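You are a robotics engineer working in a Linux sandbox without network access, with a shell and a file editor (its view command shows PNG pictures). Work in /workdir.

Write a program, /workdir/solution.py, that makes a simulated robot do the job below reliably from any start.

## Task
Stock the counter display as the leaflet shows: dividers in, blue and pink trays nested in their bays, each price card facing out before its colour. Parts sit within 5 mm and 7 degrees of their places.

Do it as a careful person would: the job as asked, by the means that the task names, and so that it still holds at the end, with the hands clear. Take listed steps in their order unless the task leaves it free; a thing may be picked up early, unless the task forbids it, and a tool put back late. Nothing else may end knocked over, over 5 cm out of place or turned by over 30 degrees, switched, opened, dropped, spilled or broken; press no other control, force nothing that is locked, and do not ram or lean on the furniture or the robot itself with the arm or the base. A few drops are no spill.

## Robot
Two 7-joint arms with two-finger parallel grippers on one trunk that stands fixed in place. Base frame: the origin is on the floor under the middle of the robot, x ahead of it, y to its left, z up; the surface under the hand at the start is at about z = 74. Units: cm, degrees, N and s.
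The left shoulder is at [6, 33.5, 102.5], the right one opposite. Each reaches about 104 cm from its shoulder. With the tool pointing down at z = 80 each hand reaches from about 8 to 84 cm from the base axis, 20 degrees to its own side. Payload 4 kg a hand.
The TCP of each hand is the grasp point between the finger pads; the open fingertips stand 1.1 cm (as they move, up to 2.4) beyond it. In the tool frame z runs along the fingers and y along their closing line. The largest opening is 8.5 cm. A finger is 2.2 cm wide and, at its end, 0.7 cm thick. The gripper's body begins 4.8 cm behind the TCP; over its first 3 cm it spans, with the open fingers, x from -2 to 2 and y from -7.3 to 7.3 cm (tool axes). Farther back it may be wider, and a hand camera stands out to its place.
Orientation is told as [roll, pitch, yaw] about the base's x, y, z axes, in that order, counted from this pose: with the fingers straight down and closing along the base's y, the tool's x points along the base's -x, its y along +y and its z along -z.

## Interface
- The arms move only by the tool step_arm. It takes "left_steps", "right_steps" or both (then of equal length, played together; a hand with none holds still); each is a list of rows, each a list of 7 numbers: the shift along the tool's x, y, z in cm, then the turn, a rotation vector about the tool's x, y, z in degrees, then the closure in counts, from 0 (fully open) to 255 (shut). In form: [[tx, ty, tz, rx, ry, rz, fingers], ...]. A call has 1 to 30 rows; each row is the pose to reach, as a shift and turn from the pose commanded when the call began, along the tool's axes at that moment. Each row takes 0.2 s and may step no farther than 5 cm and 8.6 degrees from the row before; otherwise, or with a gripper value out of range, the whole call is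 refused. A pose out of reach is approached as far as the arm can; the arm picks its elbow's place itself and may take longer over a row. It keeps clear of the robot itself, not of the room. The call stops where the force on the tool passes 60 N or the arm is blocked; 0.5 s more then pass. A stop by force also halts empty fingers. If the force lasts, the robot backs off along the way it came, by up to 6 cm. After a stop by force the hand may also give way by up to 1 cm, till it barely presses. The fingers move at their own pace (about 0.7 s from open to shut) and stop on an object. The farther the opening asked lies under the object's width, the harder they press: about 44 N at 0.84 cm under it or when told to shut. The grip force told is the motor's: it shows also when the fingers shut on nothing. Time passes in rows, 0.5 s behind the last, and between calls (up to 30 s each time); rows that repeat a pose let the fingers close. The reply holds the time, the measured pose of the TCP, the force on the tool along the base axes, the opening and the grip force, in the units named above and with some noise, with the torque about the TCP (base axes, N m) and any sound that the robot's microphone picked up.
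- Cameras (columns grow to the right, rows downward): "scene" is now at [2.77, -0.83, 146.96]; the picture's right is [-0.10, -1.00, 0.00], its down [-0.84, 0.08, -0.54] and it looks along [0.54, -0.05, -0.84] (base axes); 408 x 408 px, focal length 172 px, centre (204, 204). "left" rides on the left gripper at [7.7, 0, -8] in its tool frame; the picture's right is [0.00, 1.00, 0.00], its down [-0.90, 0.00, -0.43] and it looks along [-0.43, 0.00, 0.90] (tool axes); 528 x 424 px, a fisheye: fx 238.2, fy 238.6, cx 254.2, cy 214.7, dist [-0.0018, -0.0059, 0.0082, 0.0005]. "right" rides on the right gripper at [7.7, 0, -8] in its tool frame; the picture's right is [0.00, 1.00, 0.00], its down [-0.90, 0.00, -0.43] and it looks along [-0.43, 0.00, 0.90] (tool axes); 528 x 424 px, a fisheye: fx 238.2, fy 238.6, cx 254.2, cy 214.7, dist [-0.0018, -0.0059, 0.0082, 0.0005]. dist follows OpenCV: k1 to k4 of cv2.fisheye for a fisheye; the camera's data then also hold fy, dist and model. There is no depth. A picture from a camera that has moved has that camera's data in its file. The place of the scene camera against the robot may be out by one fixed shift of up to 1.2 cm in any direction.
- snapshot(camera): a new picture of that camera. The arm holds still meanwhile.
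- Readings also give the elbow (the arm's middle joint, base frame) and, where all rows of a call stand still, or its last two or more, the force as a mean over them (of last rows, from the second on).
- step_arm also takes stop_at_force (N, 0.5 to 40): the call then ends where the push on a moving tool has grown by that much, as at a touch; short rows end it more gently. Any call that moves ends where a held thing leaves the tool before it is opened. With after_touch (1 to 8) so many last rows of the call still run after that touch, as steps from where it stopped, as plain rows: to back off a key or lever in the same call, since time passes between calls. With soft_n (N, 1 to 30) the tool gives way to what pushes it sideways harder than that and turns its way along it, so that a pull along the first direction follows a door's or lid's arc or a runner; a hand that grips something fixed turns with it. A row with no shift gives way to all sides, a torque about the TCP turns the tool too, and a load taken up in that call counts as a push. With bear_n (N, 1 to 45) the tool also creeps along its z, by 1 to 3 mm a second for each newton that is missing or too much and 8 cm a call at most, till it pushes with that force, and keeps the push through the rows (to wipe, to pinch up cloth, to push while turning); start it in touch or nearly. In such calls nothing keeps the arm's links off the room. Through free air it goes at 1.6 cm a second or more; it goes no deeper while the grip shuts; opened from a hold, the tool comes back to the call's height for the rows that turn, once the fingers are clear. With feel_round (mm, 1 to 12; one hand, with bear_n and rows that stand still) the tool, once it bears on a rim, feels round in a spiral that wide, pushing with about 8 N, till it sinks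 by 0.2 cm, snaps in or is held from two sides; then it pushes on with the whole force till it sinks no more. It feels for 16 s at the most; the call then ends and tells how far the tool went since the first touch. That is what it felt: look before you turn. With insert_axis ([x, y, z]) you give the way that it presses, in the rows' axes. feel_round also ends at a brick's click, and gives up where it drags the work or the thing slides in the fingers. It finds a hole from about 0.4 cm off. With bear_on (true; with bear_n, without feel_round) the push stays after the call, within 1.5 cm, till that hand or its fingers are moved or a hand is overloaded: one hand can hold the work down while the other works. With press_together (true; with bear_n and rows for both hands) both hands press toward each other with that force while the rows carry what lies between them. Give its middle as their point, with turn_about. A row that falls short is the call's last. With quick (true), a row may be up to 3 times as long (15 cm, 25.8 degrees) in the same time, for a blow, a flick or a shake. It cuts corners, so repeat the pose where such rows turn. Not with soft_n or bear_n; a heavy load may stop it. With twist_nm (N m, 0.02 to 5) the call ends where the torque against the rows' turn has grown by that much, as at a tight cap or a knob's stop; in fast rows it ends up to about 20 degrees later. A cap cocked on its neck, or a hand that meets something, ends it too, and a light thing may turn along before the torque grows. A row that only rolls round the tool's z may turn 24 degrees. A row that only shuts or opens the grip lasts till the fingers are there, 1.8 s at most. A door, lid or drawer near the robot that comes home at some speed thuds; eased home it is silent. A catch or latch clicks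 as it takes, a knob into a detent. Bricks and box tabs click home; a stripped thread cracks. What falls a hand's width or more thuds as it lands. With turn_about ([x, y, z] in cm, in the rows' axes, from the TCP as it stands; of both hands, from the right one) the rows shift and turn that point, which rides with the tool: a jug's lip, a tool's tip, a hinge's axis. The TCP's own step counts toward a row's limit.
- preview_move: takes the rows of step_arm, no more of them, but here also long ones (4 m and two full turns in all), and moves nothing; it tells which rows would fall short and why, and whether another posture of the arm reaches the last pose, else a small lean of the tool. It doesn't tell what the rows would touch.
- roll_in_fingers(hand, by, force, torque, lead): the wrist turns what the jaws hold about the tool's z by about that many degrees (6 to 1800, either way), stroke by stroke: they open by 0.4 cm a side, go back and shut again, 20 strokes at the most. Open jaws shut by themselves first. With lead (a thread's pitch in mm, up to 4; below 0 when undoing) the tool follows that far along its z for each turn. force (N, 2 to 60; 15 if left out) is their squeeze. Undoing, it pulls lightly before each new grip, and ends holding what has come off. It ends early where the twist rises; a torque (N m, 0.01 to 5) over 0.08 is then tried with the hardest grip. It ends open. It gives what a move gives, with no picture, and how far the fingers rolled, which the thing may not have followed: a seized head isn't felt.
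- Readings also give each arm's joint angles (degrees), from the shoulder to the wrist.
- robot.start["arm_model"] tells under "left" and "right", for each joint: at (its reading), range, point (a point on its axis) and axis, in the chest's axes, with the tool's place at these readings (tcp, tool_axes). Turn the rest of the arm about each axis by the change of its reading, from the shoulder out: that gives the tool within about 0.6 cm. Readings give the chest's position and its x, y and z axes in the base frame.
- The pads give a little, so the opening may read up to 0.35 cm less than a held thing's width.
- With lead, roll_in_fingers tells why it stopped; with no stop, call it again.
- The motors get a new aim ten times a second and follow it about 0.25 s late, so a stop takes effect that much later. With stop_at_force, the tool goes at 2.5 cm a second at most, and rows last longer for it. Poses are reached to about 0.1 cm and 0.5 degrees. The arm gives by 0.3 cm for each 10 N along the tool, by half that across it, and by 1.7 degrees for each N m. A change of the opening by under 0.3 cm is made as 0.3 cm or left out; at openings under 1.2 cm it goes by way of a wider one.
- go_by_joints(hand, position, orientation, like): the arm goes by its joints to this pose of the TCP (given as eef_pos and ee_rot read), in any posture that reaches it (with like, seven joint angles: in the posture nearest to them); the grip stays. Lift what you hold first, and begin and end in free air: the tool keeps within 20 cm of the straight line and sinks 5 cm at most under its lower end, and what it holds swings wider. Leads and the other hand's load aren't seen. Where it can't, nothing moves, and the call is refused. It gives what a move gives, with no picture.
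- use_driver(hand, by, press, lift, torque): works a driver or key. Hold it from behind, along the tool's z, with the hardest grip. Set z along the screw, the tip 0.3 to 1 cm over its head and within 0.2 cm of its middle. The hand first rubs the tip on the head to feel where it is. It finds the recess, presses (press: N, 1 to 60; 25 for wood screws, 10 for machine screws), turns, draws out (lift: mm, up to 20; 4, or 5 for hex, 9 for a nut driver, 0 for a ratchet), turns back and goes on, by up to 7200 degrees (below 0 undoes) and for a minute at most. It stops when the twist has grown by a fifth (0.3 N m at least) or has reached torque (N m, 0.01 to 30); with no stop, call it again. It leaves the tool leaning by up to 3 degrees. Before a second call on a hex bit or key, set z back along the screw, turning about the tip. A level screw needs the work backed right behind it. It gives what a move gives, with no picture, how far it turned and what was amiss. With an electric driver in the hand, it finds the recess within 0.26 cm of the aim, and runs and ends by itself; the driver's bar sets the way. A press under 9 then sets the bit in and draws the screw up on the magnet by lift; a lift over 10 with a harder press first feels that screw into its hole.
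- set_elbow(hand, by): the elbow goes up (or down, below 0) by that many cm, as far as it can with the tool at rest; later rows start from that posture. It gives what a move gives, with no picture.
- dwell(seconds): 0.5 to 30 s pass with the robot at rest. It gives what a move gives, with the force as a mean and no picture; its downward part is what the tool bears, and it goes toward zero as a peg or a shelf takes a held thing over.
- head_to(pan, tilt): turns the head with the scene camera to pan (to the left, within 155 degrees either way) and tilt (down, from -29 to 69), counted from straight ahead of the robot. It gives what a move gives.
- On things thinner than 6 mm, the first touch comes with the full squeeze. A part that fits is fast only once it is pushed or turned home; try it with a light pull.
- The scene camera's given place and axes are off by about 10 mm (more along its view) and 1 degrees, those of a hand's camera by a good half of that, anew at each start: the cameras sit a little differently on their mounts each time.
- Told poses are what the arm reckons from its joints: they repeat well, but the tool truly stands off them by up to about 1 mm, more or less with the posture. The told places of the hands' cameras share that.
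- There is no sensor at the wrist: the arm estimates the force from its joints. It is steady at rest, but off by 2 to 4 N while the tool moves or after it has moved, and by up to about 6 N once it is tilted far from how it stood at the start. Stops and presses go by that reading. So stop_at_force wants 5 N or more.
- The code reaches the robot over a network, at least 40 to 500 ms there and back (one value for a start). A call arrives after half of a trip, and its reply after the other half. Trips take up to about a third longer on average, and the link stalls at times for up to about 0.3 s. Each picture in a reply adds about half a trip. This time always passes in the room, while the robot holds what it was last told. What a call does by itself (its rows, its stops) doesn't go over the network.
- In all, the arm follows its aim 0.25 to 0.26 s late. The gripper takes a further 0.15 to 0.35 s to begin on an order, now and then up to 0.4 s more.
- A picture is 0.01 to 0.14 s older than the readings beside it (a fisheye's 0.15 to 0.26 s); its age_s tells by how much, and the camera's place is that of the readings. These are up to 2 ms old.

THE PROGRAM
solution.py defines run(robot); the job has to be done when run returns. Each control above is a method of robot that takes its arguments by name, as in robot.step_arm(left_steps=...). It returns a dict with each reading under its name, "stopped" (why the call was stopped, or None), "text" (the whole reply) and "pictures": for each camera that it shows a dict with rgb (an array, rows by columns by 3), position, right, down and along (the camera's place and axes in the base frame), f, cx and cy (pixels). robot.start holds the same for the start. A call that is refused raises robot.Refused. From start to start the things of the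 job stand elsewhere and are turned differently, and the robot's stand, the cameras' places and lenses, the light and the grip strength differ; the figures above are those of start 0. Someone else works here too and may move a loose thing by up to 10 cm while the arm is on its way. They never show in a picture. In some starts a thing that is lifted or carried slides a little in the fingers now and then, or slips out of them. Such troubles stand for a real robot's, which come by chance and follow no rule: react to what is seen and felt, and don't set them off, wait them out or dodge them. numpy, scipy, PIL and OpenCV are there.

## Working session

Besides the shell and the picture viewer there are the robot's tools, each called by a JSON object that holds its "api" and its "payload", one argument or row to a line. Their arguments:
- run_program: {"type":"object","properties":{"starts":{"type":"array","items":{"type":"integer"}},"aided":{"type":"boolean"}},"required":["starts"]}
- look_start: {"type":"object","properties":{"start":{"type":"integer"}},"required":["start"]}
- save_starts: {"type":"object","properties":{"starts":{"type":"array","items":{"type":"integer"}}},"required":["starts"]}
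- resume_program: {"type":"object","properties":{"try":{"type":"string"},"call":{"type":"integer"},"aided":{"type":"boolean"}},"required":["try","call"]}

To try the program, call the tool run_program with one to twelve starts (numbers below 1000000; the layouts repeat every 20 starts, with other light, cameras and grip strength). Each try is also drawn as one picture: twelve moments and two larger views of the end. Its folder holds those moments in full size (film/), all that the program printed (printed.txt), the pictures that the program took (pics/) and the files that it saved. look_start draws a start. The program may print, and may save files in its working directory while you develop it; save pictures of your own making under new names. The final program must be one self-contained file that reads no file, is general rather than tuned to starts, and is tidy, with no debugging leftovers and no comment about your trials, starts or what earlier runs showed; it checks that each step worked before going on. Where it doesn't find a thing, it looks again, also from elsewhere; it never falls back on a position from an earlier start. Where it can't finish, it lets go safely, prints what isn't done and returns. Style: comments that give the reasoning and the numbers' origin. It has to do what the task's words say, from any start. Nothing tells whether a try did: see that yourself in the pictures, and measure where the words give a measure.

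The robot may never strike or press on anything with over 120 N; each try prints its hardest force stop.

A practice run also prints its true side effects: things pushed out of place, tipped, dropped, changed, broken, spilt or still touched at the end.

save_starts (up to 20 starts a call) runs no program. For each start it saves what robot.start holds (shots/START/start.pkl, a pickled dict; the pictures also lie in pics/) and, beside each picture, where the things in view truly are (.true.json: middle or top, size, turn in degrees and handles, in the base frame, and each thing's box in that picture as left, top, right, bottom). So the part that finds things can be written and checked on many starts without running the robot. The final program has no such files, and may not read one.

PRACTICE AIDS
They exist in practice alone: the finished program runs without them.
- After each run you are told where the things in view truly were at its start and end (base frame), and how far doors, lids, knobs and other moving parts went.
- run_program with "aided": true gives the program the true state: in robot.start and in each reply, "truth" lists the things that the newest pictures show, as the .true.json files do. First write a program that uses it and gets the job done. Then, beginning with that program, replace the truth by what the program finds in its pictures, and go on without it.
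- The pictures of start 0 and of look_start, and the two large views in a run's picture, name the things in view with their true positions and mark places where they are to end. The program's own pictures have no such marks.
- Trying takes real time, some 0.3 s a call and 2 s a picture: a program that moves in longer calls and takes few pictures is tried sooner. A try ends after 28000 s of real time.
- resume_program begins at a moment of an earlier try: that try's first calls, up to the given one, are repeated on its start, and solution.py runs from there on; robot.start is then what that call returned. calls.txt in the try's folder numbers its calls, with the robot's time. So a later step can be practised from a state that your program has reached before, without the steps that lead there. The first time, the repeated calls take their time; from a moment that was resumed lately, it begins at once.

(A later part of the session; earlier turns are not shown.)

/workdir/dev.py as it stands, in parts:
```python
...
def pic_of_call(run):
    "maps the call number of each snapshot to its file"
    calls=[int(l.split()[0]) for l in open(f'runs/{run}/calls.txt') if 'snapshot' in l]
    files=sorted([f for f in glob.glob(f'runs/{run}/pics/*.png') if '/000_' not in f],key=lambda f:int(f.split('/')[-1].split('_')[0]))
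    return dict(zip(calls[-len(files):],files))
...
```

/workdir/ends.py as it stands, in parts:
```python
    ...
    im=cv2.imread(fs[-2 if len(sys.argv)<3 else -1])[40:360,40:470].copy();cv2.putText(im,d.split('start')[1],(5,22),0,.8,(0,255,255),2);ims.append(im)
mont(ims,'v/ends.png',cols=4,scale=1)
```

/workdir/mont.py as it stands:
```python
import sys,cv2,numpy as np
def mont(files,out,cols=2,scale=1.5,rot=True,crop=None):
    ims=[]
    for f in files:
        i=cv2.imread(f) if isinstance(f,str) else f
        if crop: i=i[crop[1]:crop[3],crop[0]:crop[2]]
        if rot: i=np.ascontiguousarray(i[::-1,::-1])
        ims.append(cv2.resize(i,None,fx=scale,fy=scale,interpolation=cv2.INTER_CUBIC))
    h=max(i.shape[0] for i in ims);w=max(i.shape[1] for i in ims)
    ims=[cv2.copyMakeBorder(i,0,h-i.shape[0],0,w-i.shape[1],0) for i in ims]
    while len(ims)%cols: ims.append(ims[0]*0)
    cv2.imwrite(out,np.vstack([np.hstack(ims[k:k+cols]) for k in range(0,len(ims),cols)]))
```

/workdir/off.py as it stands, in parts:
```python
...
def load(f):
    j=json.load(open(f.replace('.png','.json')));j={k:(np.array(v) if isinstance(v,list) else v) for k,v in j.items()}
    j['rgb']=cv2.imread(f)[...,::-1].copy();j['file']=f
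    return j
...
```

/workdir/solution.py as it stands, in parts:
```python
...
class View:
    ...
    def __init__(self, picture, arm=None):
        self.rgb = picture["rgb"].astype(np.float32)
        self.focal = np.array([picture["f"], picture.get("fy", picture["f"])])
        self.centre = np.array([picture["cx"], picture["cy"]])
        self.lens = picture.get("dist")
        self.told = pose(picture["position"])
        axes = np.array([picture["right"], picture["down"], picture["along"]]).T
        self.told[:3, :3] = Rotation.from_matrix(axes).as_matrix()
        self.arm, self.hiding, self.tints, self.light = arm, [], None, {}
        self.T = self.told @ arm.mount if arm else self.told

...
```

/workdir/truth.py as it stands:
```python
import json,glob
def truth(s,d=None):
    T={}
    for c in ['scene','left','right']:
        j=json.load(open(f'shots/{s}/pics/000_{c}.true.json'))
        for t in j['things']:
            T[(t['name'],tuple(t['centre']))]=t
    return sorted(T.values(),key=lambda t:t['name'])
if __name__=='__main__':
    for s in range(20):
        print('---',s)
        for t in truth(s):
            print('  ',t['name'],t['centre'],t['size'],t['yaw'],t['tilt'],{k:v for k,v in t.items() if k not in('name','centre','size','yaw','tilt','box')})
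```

{"api": "run_program", "payload": {
  "starts": [480,481,482,483,484]
}}

```text
start 480: the program ran to its end; ended at 970 s after 508 calls; force stops 0; side effects: none; picture: runs/067_start480/film.png
truly, at the start (base frame, cm): shelf divider middle [39.9, -13.1, 76.5], turned -90.0 degrees; shelf divider middle [44.5, -5.4, 76.5], turned -89.0 degrees; shelf divider middle [48.9, -2.7, 76.5], turned -85.0 degrees; snack tray middle [70.6, 18.1, 75.9], turned 92.0 degrees; snack tray middle [48.3, -47.3, 75.9], turned 69.0 degrees; snack tray middle [53.1, 36.3, 75.9], turned 124.0 degrees; snack tray middle [78.3, -30.6, 75.9], turned -102.0 degrees; snack tray middle [50.0, 18.9, 75.9], turned -101.0 degrees; snack tray middle [47.5, -30.8, 75.9], turned -81.0 degrees; snack tray middle [79.6, 36.7, 75.9], turned 91.0 degrees; price card middle [82.5, -46.9, 77.1], turned -88.0 degrees; price card middle [77.5, -47.0, 77.1], turned -88.0 degrees; counter display middle [62.7, -7.0, 79.0], turned -90.0 degrees
truly, at the end (base frame, cm): shelf divider middle [63.1, -19.7, 78.7], turned 0.0 degrees; shelf divider middle [63.0, -6.9, 78.7], turned 0.0 degrees; shelf divider middle [63.1, 5.8, 78.7], turned 0.0 degrees; snack tray middle [62.9, -0.5, 79.2], turned 90.0 degrees; snack tray middle [62.9, -0.5, 79.8], turned -90.0 degrees; snack tray middle [62.8, -0.5, 78.1], turned 90.0 degrees; snack tray middle [62.8, -0.5, 78.7], turned -90.0 degrees; snack tray middle [63.1, -13.5, 78.7], turned -90.0 degrees; snack tray middle [63.1, -13.5, 78.1], turned 90.0 degrees; snack tray middle [63.2, -13.5, 79.2], turned 90.0 degrees; price card middle [52.9, -0.5, 76.9], turned -90.0 degrees; price card middle [52.9, -13.3, 76.9],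 turned -90.0 degrees
the fingers missed the pink tray; looking again
The display is stocked.

start 481: the program ran to its end; ended at 1227 s after 537 calls; force stops 0; side effects: none; picture: runs/067_start481/film.png
truly, at the start (base frame, cm): shelf divider middle [35.7, 8.4, 76.5], turned 71.0 degrees; shelf divider middle [34.9, -18.3, 76.5], turned -88.0 degrees; shelf divider middle [43.2, -18.8, 76.5], turned 101.0 degrees; snack tray middle [73.6, 13.0, 75.9], turned -83.0 degrees; snack tray middle [38.3, -54.7, 75.9], turned 177.0 degrees; snack tray middle [49.5, 31.2, 75.9], turned 104.0 degrees; snack tray middle [63.9, -34.7, 75.9], turned -92.0 degrees; snack tray middle [50.0, 15.4, 75.9], turned -82.0 degrees; snack tray middle [45.7, -37.5, 75.9], turned -78.0 degrees; snack tray middle [76.6, 30.0, 75.9], turned 60.0 degrees; price card middle [65.2, -48.4, 77.1], turned -68.0 degrees; price card middle [60.6, -50.2, 77.1], turned -68.0 degrees; counter display middle [57.7, -12.0, 79.0], turned -90.0 degrees; ticket block middle [62.9, -49.3, 75.0], turned -68.0 degrees; leaflet middle [87.8, -16.2, 87.3], turned -88.0 degrees
truly, at the end (base frame, cm): shelf divider middle [58.1, -12.0, 78.7], turned 0.0 degrees; shelf divider middle [57.9, 0.8, 78.7], turned 0.0 degrees; shelf divider middle [58.1, -24.7, 78.7], turned 180.0 degrees; snack tray middle [58.0, -5.6, 78.7], turned -91.0 degrees; snack tray middle [58.0, -5.6, 79.2], turned 89.0 degrees; snack tray middle [58.0, -5.6, 78.1], turned -91.0 degrees; snack tray middle [58.1, -5.6, 79.8], turned -91.0 degrees; snack tray middle [58.1, -18.4, 78.1], turned -90.0 degrees; snack tray middle [58.1, -18.4, 79.2], turned 90.0 degrees; snack tray middle [58.1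, -18.4, 78.7], turned 90.0 degrees; price card middle [48.0, -5.7, 76.9], turned -90.0 degrees; price card middle [48.0, -18.3, 76.9], turned -90.0 degrees
the fingers missed the blue tray; looking again
The display is stocked.

start 482: the program ran to its end; ended at 904 s after 483 calls; force stops 0; side effects: none; picture: runs/067_start482/film.png
truly, at the start (base frame, cm): shelf divider middle [25.4, 2.1, 76.5], turned 90.0 degrees; shelf divider middle [29.6, 1.3, 76.5], turned -88.0 degrees; shelf divider middle [34.1, 1.9, 76.5], turned -92.0 degrees; snack tray middle [54.9, 25.4, 75.9], turned -93.0 degrees; snack tray middle [41.6, -43.1, 75.9], turned 178.0 degrees; snack tray middle [33.4, 45.8, 75.9], turned 92.0 degrees; snack tray middle [61.5, -21.3, 75.9], turned -81.0 degrees; snack tray middle [34.6, 28.1, 75.9], turned -74.0 degrees; snack tray middle [33.6, -24.6, 75.9], turned -76.0 degrees; snack tray middle [59.6, 52.4, 75.9], turned -66.0 degrees; price card middle [66.1, -34.3, 77.1], turned -67.0 degrees; price card middle [61.5, -36.3, 77.1], turned -67.0 degrees; counter display middle [47.7, 3.0, 79.0], turned -90.0 degrees; leaflet middle [78.4, 10.6, 87.3], turned -97.0 degrees; ticket block middle [63.8, -35.3, 75.0], turned -67.0 degrees
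truly, at the end (base frame, cm): shelf divider middle [48.1, -9.8, 78.7], turned 0.0 degrees; shelf divider middle [48.0, 3.0, 78.7], turned -180.0 degrees; shelf divider middle [48.0, 15.8, 78.7], turned 180.0 degrees; snack tray middle [48.0, 9.4, 79.2], turned -90.0 degrees; snack tray middle [48.0, 9.4, 78.1], turned -90.0 degrees; snack tray middle [48.0, 9.4, 78.7], turned -90.0 degrees; snack tray middle [48.1, 9.4, 79.8], turned -90.0 degrees; snack tray middle [48.1, -3.5, 78.7], turned -90.0 degrees; snack tray middle [48.1, -3.5, 78.1], turned 90.0 degrees; snack tray middle [48.1, -3.5, 79.2], turned -90.0 degrees; price card middle [38.0, 9.3, 76.9], turned -90.0 degrees; price card middle [38.0, -3.4, 76.9], turned -90.0 degrees
The display is stocked.

start 483: the program ran to its end; ended at 1059 s after 511 calls; force stops 0; side effects: none; picture: runs/067_start483/film.png
truly, at the start (base frame, cm): shelf divider middle [21.8, -14.3, 76.5], turned -90.0 degrees; shelf divider middle [25.7, -17.1, 76.5], turned -87.0 degrees; shelf divider middle [32.7, -19.6, 76.5], turned -85.0 degrees; snack tray middle [54.1, 7.8, 75.9], turned -87.0 degrees; snack tray middle [32.4, -62.6, 75.9], turned 9.0 degrees; snack tray middle [40.0, 31.3, 75.9], turned -169.0 degrees; snack tray middle [54.2, -41.1, 75.9], turned -89.0 degrees; snack tray middle [29.8, 6.8, 75.9], turned -89.0 degrees; snack tray middle [32.3, -42.4, 75.9], turned -70.0 degrees; snack tray middle [71.9, 26.1, 75.9], turned 154.0 degrees; price card middle [64.2, -55.7, 77.1], turned -114.0 degrees; price card middle [59.6, -53.7, 77.1], turned -114.0 degrees; counter display middle [47.7, -17.0, 79.0], turned -90.0 degrees; leaflet middle [77.5, -12.1, 87.3], turned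 -99.0 degrees; ticket block middle [61.9, -54.7, 75.0], turned -114.0 degrees
truly, at the end (base frame, cm): shelf divider middle [48.1, -17.0, 78.7], turned -180.0 degrees; shelf divider middle [48.0, -4.2, 78.7], turned -180.0 degrees; shelf divider middle [48.0, -29.8, 78.7], turned 0.0 degrees; snack tray middle [48.0, -10.6, 78.7], turned -91.0 degrees; snack tray middle [48.0, -10.6, 79.2], turned 89.0 degrees; snack tray middle [48.0, -10.6, 78.1], turned -91.0 degrees; snack tray middle [48.0, -10.6, 79.8], turned -91.0 degrees; snack tray middle [48.0, -23.4, 78.1], turned 90.0 degrees; snack tray middle [48.0, -23.4, 79.2], turned 90.0 degrees; snack tray middle [48.0, -23.4, 78.7], turned 90.0 degrees; price card middle [38.0, -10.7, 76.9], turned -90.0 degrees; price card middle [38.0, -23.4, 76.9], turned -90.0 degrees
the fingers missed the blue tray; looking again
The display is stocked.

start 484: the program ran to its end; ended at 1128 s after 526 calls; force stops 0; side effects: none; picture: runs/067_start484/film.png
truly, at the start (base frame, cm): shelf divider middle [31.2, -18.6, 76.5], turned -91.0 degrees; shelf divider middle [36.8, 0.0, 76.5], turned -84.0 degrees; shelf divider middle [43.0, -6.6, 76.5], turned -79.0 degrees; snack tray middle [63.0, 24.4, 75.9], turned -108.0 degrees; snack tray middle [51.1, -49.3, 75.9], turned 100.0 degrees; snack tray middle [44.2, 43.1, 75.9], turned 20.0 degrees; snack tray middle [64.3, -28.6, 75.9], turned -90.0 degrees; snack tray middle [38.9, 22.3, 75.9], turned -84.0 degrees; snack tray middle [43.6, -26.6, 75.9], turned -95.0 degrees; snack tray middle [73.0, 44.4, 75.9], turned -174.0 degrees; price card middle [74.8, -41.3, 77.1], turned -91.0 degrees; price card middle [69.8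, -41.2, 77.1], turned -91.0 degrees; counter display middle [57.7, -2.0, 79.0], turned -90.0 degrees
truly, at the end (base frame, cm): shelf divider middle [57.9, 10.8, 78.7], turned 0.0 degrees; shelf divider middle [58.1, -2.0, 78.7], turned 0.0 degrees; shelf divider middle [58.0, -14.8, 78.7], turned 0.0 degrees; snack tray middle [58.0, 4.1, 79.8], turned -90.0 degrees; snack tray middle [58.0, 4.1, 78.7], turned -90.0 degrees; snack tray middle [58.0, 4.2, 78.1], turned 90.0 degrees; snack tray middle [58.0, 4.1, 79.2], turned -90.0 degrees; snack tray middle [58.0, -8.5, 78.1], turned 90.0 degrees; snack tray middle [58.0, -8.4, 78.7], turned -90.0 degrees; snack tray middle [58.0, -8.5, 79.2], turned 90.0 degrees; price card middle [47.9, 4.3, 76.9], turned -90.0 degrees; price card middle [48.0, -8.3, 76.9], turned -91.0 degrees
the blue tray is not where it was; looking again
The display is stocked.
```

{"api": "run_program", "payload": {
  "starts": [485,487,488,489,490,491]
}}

```text
start 485: the program ran to its end; ended at 1097 s after 522 calls; force stops 0; side effects: none; picture: runs/068_start485/film.png
truly, at the start (base frame, cm): shelf divider middle [29.2, -0.1, 76.5], turned 91.0 degrees; shelf divider middle [33.3, 0.5, 76.5], turned -94.0 degrees; shelf divider middle [38.6, 5.1, 76.5], turned -83.0 degrees; snack tray middle [65.1, 27.0, 75.9], turned -89.0 degrees; snack tray middle [43.4, -43.8, 75.9], turned 97.0 degrees; snack tray middle [37.2, 51.1, 75.9], turned -21.0 degrees; snack tray middle [61.3, -21.0, 75.9], turned -89.0 degrees; snack tray middle [40.5, 27.7, 75.9], turned 86.0 degrees; snack tray middle [43.4, -19.3, 75.9], turned 84.0 degrees; snack tray middle [72.0, 42.5, 75.9], turned 172.0 degrees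; price card middle [71.0, -33.3, 77.1], turned -66.0 degrees; price card middle [66.5, -35.4, 77.1], turned -66.0 degrees; counter display middle [52.7, 3.0, 79.0], turned -90.0 degrees
truly, at the end (base frame, cm): shelf divider middle [53.0, -9.8, 78.7], turned 180.0 degrees; shelf divider middle [53.1, 3.0, 78.7], turned 0.0 degrees; shelf divider middle [53.0, 15.8, 78.7], turned 0.0 degrees; snack tray middle [53.0, 9.4, 78.7], turned -90.0 degrees; snack tray middle [53.0, 9.4, 78.1], turned -90.0 degrees; snack tray middle [53.0, 9.4, 79.2], turned 90.0 degrees; snack tray middle [53.0, 9.4, 79.8], turned -90.0 degrees; snack tray middle [53.1, -3.4, 79.2], turned -90.0 degrees; snack tray middle [53.0, -3.4, 78.1], turned 90.0 degrees; snack tray middle [53.1, -3.4, 78.7], turned 90.0 degrees; price card middle [43.1, 9.4, 76.9], turned -90.0 degrees; price card middle [42.9, -3.3, 76.9], turned -90.0 degrees
the fingers missed the pink tray; looking again
The display is stocked.

start 487: the program ran to its end; ended at 912 s after 480 calls; force stops 0; side effects: none; picture: runs/068_start487/film.png
truly, at the start (base frame, cm): shelf divider middle [22.2, -2.4, 76.5], turned 75.0 degrees; shelf divider middle [28.7, -14.9, 76.5], turned -89.0 degrees; shelf divider middle [34.2, -20.8, 76.5], turned -92.0 degrees; snack tray middle [61.0, 6.0, 75.9], turned -104.0 degrees; snack tray middle [42.5, -61.0, 75.9], turned 81.0 degrees; snack tray middle [37.9, 23.3, 75.9], turned 5.0 degrees; snack tray middle [50.0, -40.7, 75.9], turned -79.0 degrees; snack tray middle [35.8, 5.7, 75.9], turned -97.0 degrees; snack tray middle [31.1, -40.9, 75.9], turned -90.0 degrees; snack tray middle [66.1, 25.2, 75.9], turned -102.0 degrees;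 price card middle [62.0, -56.1, 77.1], turned -77.0 degrees; price card middle [57.1, -57.2, 77.1], turned -77.0 degrees; counter display middle [47.7, -17.0, 79.0], turned -90.0 degrees; leaflet middle [79.5, -26.5, 87.3], turned -89.0 degrees; ticket block middle [59.5, -56.6, 75.0], turned -77.0 degrees
truly, at the end (base frame, cm): shelf divider middle [48.0, -29.8, 78.7], turned 0.0 degrees; shelf divider middle [48.1, -17.0, 78.7], turned 180.0 degrees; shelf divider middle [48.0, -4.2, 78.7], turned -180.0 degrees; snack tray middle [48.0, -10.6, 78.7], turned -90.0 degrees; snack tray middle [48.0, -10.6, 79.2], turned 90.0 degrees; snack tray middle [48.0, -10.6, 78.1], turned 90.0 degrees; snack tray middle [48.1, -10.6, 79.8], turned 90.0 degrees; snack tray middle [48.0, -23.3, 78.1], turned 90.0 degrees; snack tray middle [48.0, -23.3, 79.2], turned -90.0 degrees; snack tray middle [48.0, -23.3, 78.7], turned -90.0 degrees; price card middle [38.0, -10.5, 76.9], turned -90.0 degrees; price card middle [38.0, -23.3, 76.9], turned -90.0 degrees; ticket block middle [59.5, -56.6, 75.0], turned -78.0 degrees
The display is stocked.

start 488: the program ran to its end; ended at 2154 s after 975 calls; force stops 0; side effects: none; picture: runs/068_start488/film.png
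truly, at the start (base frame, cm): shelf divider middle [21.9, -7.7, 76.5], turned 102.0 degrees; shelf divider middle [29.0, -3.7, 76.5], turned -84.0 degrees; shelf divider middle [35.0, -0.6, 76.5], turned -90.0 degrees; snack tray middle [56.9, 25.1, 75.9], turned 135.0 degrees; snack tray middle [34.6, -49.5, 75.9], turned 101.0 degrees; snack tray middle [37.0, 42.8, 75.9], turned -87.0 degrees; snack tray middle [57.9, -26.8, 75.9], turned -66.0 degrees; snack tray middle [37.5, 23.7, 75.9], turned -93.0 degrees; snack tray middle [35.5, -29.6, 75.9], turned -48.0 degrees; snack tray middle [60.8, 43.7, 75.9], turned 78.0 degrees; price card middle [54.6, -41.2, 77.1], turned -86.0 degrees; price card middle [49.6, -41.5, 77.1], turned -86.0 degrees; counter display middle [47.7, -2.0, 79.0], turned -90.0 degrees; leaflet middle [80.1, -3.9, 87.3], turned -87.0 degrees; ticket block middle [52.1, -41.4, 75.0], turned -86.0 degrees
truly, at the end (base frame, cm): shelf divider middle [48.1, -2.0, 78.7], turned 0.0 degrees; shelf divider middle [48.0, -14.8, 78.7], turned 0.0 degrees; shelf divider middle [48.0, 10.8, 78.7], turned 0.0 degrees; snack tray middle [48.0, 4.5, 78.7], turned 90.0 degrees; snack tray middle [48.0, 4.5, 79.2], turned -90.0 degrees; snack tray middle [48.0, 4.5, 78.1], turned 90.0 degrees; snack tray middle [48.0, 4.5, 79.8], turned -90.0 degrees; snack tray middle [48.0, -8.4, 78.7], turned 90.0 degrees; snack tray middle [48.0, -8.4, 78.1], turned 90.0 degrees; snack tray middle [48.1, -8.4, 79.2], turned 90.0 degrees; price card middle [37.9, 4.3, 76.9], turned -90.0 degrees; price card middle [38.0, -8.4, 76.9], turned -90.0 degrees; ticket block middle [52.1, -41.3, 75.0], turned -84.0 degrees
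the blue card slipped out of the fingers; looking again
the pink card slipped out of the fingers; looking again
the blue card slipped out of the fingers; looking again
no pink card can be taken; looking again
The display is stocked.

start 489: the program ran to its end; ended at 866 s after 464 calls; force stops 0; side effects: none; picture: runs/068_start489/film.png
truly, at the start (base frame, cm): shelf divider middle [38.9, -15.4, 76.5], turned -93.0 degrees; shelf divider middle [44.7, -6.1, 76.5], turned -93.0 degrees; shelf divider middle [49.0, -6.9, 76.5], turned -92.0 degrees; snack tray middle [69.8, 19.7, 75.9], turned 173.0 degrees; snack tray middle [45.3, -50.0, 75.9], turned -27.0 degrees; snack tray middle [51.9, 39.7, 75.9], turned 116.0 degrees; snack tray middle [72.9, -31.4, 75.9], turned -96.0 degrees; snack tray middle [43.1, 16.5, 75.9], turned -11.0 degrees; snack tray middle [51.3, -33.5, 75.9], turned -88.0 degrees; snack tray middle [83.1, 41.5, 75.9], turned 22.0 degrees; price card middle [63.7, -47.4, 77.1], turned -119.0 degrees; price card middle [59.4, -44.9, 77.1], turned -119.0 degrees; counter display middle [62.7, -7.0, 79.0], turned -90.0 degrees; ticket block middle [61.6, -46.1, 75.0], turned -119.0 degrees
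truly, at the end (base frame, cm): shelf divider middle [63.1, -19.7, 78.7], turned 0.0 degrees; shelf divider middle [63.0, -7.0, 78.7], turned 0.0 degrees; shelf divider middle [62.9, 5.8, 78.7], turned -180.0 degrees; snack tray middle [63.0, -0.6, 78.7], turned -90.0 degrees; snack tray middle [63.0, -0.6, 79.2], turned 90.0 degrees; snack tray middle [63.0, -0.6, 78.1], turned 90.0 degrees; snack tray middle [63.1, -0.6, 79.8], turned -90.0 degrees; snack tray middle [63.0, -13.4, 78.1], turned 90.0 degrees; snack tray middle [63.1, -13.4, 78.7], turned -90.0 degrees; snack tray middle [63.1, -13.4, 79.2], turned 90.0 degrees; price card middle [53.0, -0.5, 76.9], turned -90.0 degrees; price card middle [53.0, -13.4, 76.9], turned -90.0 degrees
The display is stocked.

start 490: the program ran to its end; ended at 997 s after 491 calls; force stops 0; side effects: none; picture: runs/068_start490/film.png
truly, at the start (base frame, cm): shelf divider middle [32.5, -3.6, 76.5], turned -77.0 degrees; shelf divider middle [39.2, 0.8, 76.5], turned -88.0 degrees; shelf divider middle [44.0, 1.1, 76.5], turned -87.0 degrees; snack tray middle [68.6, 22.3, 75.9], turned -93.0 degrees; snack tray middle [48.3, -47.9, 75.9], turned -53.0 degrees; snack tray middle [40.5, 44.9, 75.9], turned -78.0 degrees; snack tray middle [65.2, -24.7, 75.9], turned -90.0 degrees; snack tray middle [49.2, 24.2, 75.9], turned -87.0 degrees; snack tray middle [45.8, -30.8, 75.9], turned -96.0 degrees; snack tray middle [61.4, 41.9, 75.9], turned 56.0 degrees; price card middle [66.6, -41.9, 77.1], turned -94.0 degrees; price card middle [61.7, -41.6, 77.1], turned -94.0 degrees; counter display middle [57.7, -2.0, 79.0], turned -90.0 degrees
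truly, at the end (base frame, cm): shelf divider middle [58.1, -14.8, 78.7], turned 0.0 degrees; shelf divider middle [58.0, -1.9, 78.7], turned 0.0 degrees; shelf divider middle [58.1, 10.8, 78.7], turned 0.0 degrees; snack tray middle [58.0, 4.4, 79.2], turned -90.0 degrees; snack tray middle [58.0, 4.4, 78.1], turned -90.0 degrees; snack tray middle [58.0, 4.4, 78.7], turned 90.0 degrees; snack tray middle [58.0, 4.4, 79.8], turned -90.0 degrees; snack tray middle [57.9, -8.3, 78.7], turned -90.0 degrees; snack tray middle [57.9, -8.3, 78.1], turned -90.0 degrees; snack tray middle [57.9, -8.3, 79.2], turned 90.0 degrees; price card middle [47.9, 4.4, 76.9], turned -90.0 degrees; price card middle [48.0, -8.4, 76.9], turned -90.0 degrees
The display is stocked.

start 491: the program ran to its end; ended at 1407 s after 693 calls; force stops 0; side effects: none; picture: runs/068_start491/film.png
truly, at the start (base frame, cm): shelf divider middle [28.2, -16.5, 76.5], turned 95.0 degrees; shelf divider middle [34.1, -13.6, 76.5], turned -83.0 degrees; shelf divider middle [38.6, -12.0, 76.5], turned -90.0 degrees; snack tray middle [60.6, 12.8, 75.9], turned -74.0 degrees; snack tray middle [41.3, -56.3, 75.9], turned 96.0 degrees; snack tray middle [35.5, 34.0, 75.9], turned 85.0 degrees; snack tray middle [75.5, -33.2, 75.9], turned -104.0 degrees; snack tray middle [38.7, 15.2, 75.9], turned -84.0 degrees; snack tray middle [36.9, -37.6, 75.9], turned -117.0 degrees; snack tray middle [56.2, 31.1, 75.9], turned 176.0 degrees; price card middle [69.5, -51.8, 77.1], turned -123.0 degrees; price card middle [65.3, -49.1, 77.1], turned -123.0 degrees; counter display middle [52.7, -12.0, 79.0], turned -90.0 degrees
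truly, at the end (base frame, cm): shelf divider middle [53.0, 0.8, 78.7], turned -180.0 degrees; shelf divider middle [53.1, -12.0, 78.7], turned 0.0 degrees; shelf divider middle [53.1, -24.8, 78.7], turned 0.0 degrees; snack tray middle [52.9, -5.6, 79.2], turned -90.0 degrees; snack tray middle [52.9, -5.6, 78.7], turned 90.0 degrees; snack tray middle [52.9, -5.6, 78.1], turned -90.0 degrees; snack tray middle [52.9, -5.6, 79.8], turned -90.0 degrees; snack tray middle [52.9, -18.4, 79.2], turned 90.0 degrees; snack tray middle [52.9, -18.4, 78.7], turned 90.0 degrees; snack tray middle [52.9, -18.4, 78.1], turned -90.0 degrees; price card middle [42.9, -5.6, 76.9], turned -90.0 degrees; price card middle [43.0, -18.4, 76.9], turned -90.0 degrees
the pink card slipped out of the fingers; looking again
The display is stocked.
```

```bash
cd /workdir && cat > ends2.py <<'E'
import glob,cv2,numpy as np,off
from dev import *
ims=[]
for d in sorted(glob.glob('runs/06[78]_*')):
    fs=sorted([f for f in glob.glob(d+'/pics/*.png') if '/000_' not in f],key=lambda f:int(f.split('/')[-1].split('_')[0]))[-16:]
    P=[(f,off.load(f)) for f in fs]
    lean=[(f,p) for f,p in P if abs(p['along'][2]+np.cos(np.radians(25.5)))>0.03][-2:]
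    f,p=max(lean,key=lambda e:e[1]['along'][0]-abs(e[1]['position'][1])*0)
    im=cv2.imread(f)[30:330,30:490].copy();cv2.putText(im,d.split('start')[1],(5,22),0,.8,(0,255,255),2);ims.append(im)
mont(ims,'v/ends.png',cols=4,scale=1)
E
python3 ends2.py; cmp solution.py runs/068_start491/solution.py && cmp solution.py runs/067_start480/solution.py && echo same
```

```text
same
```

View /workdir/v/ends.png

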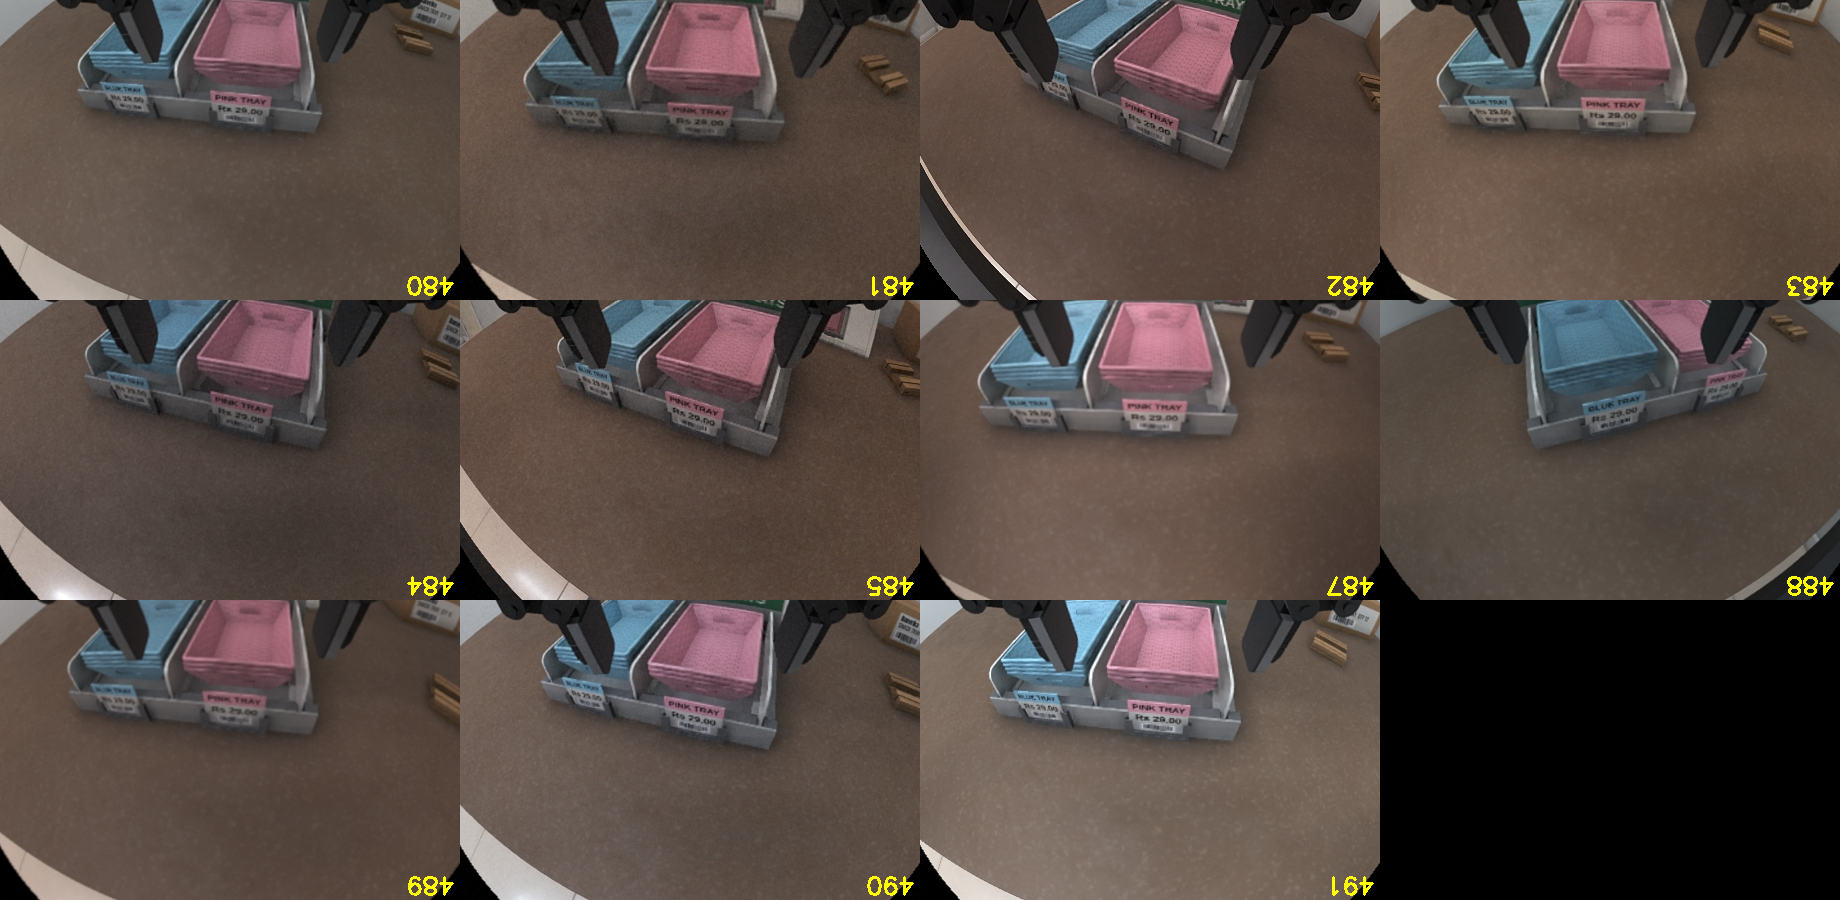

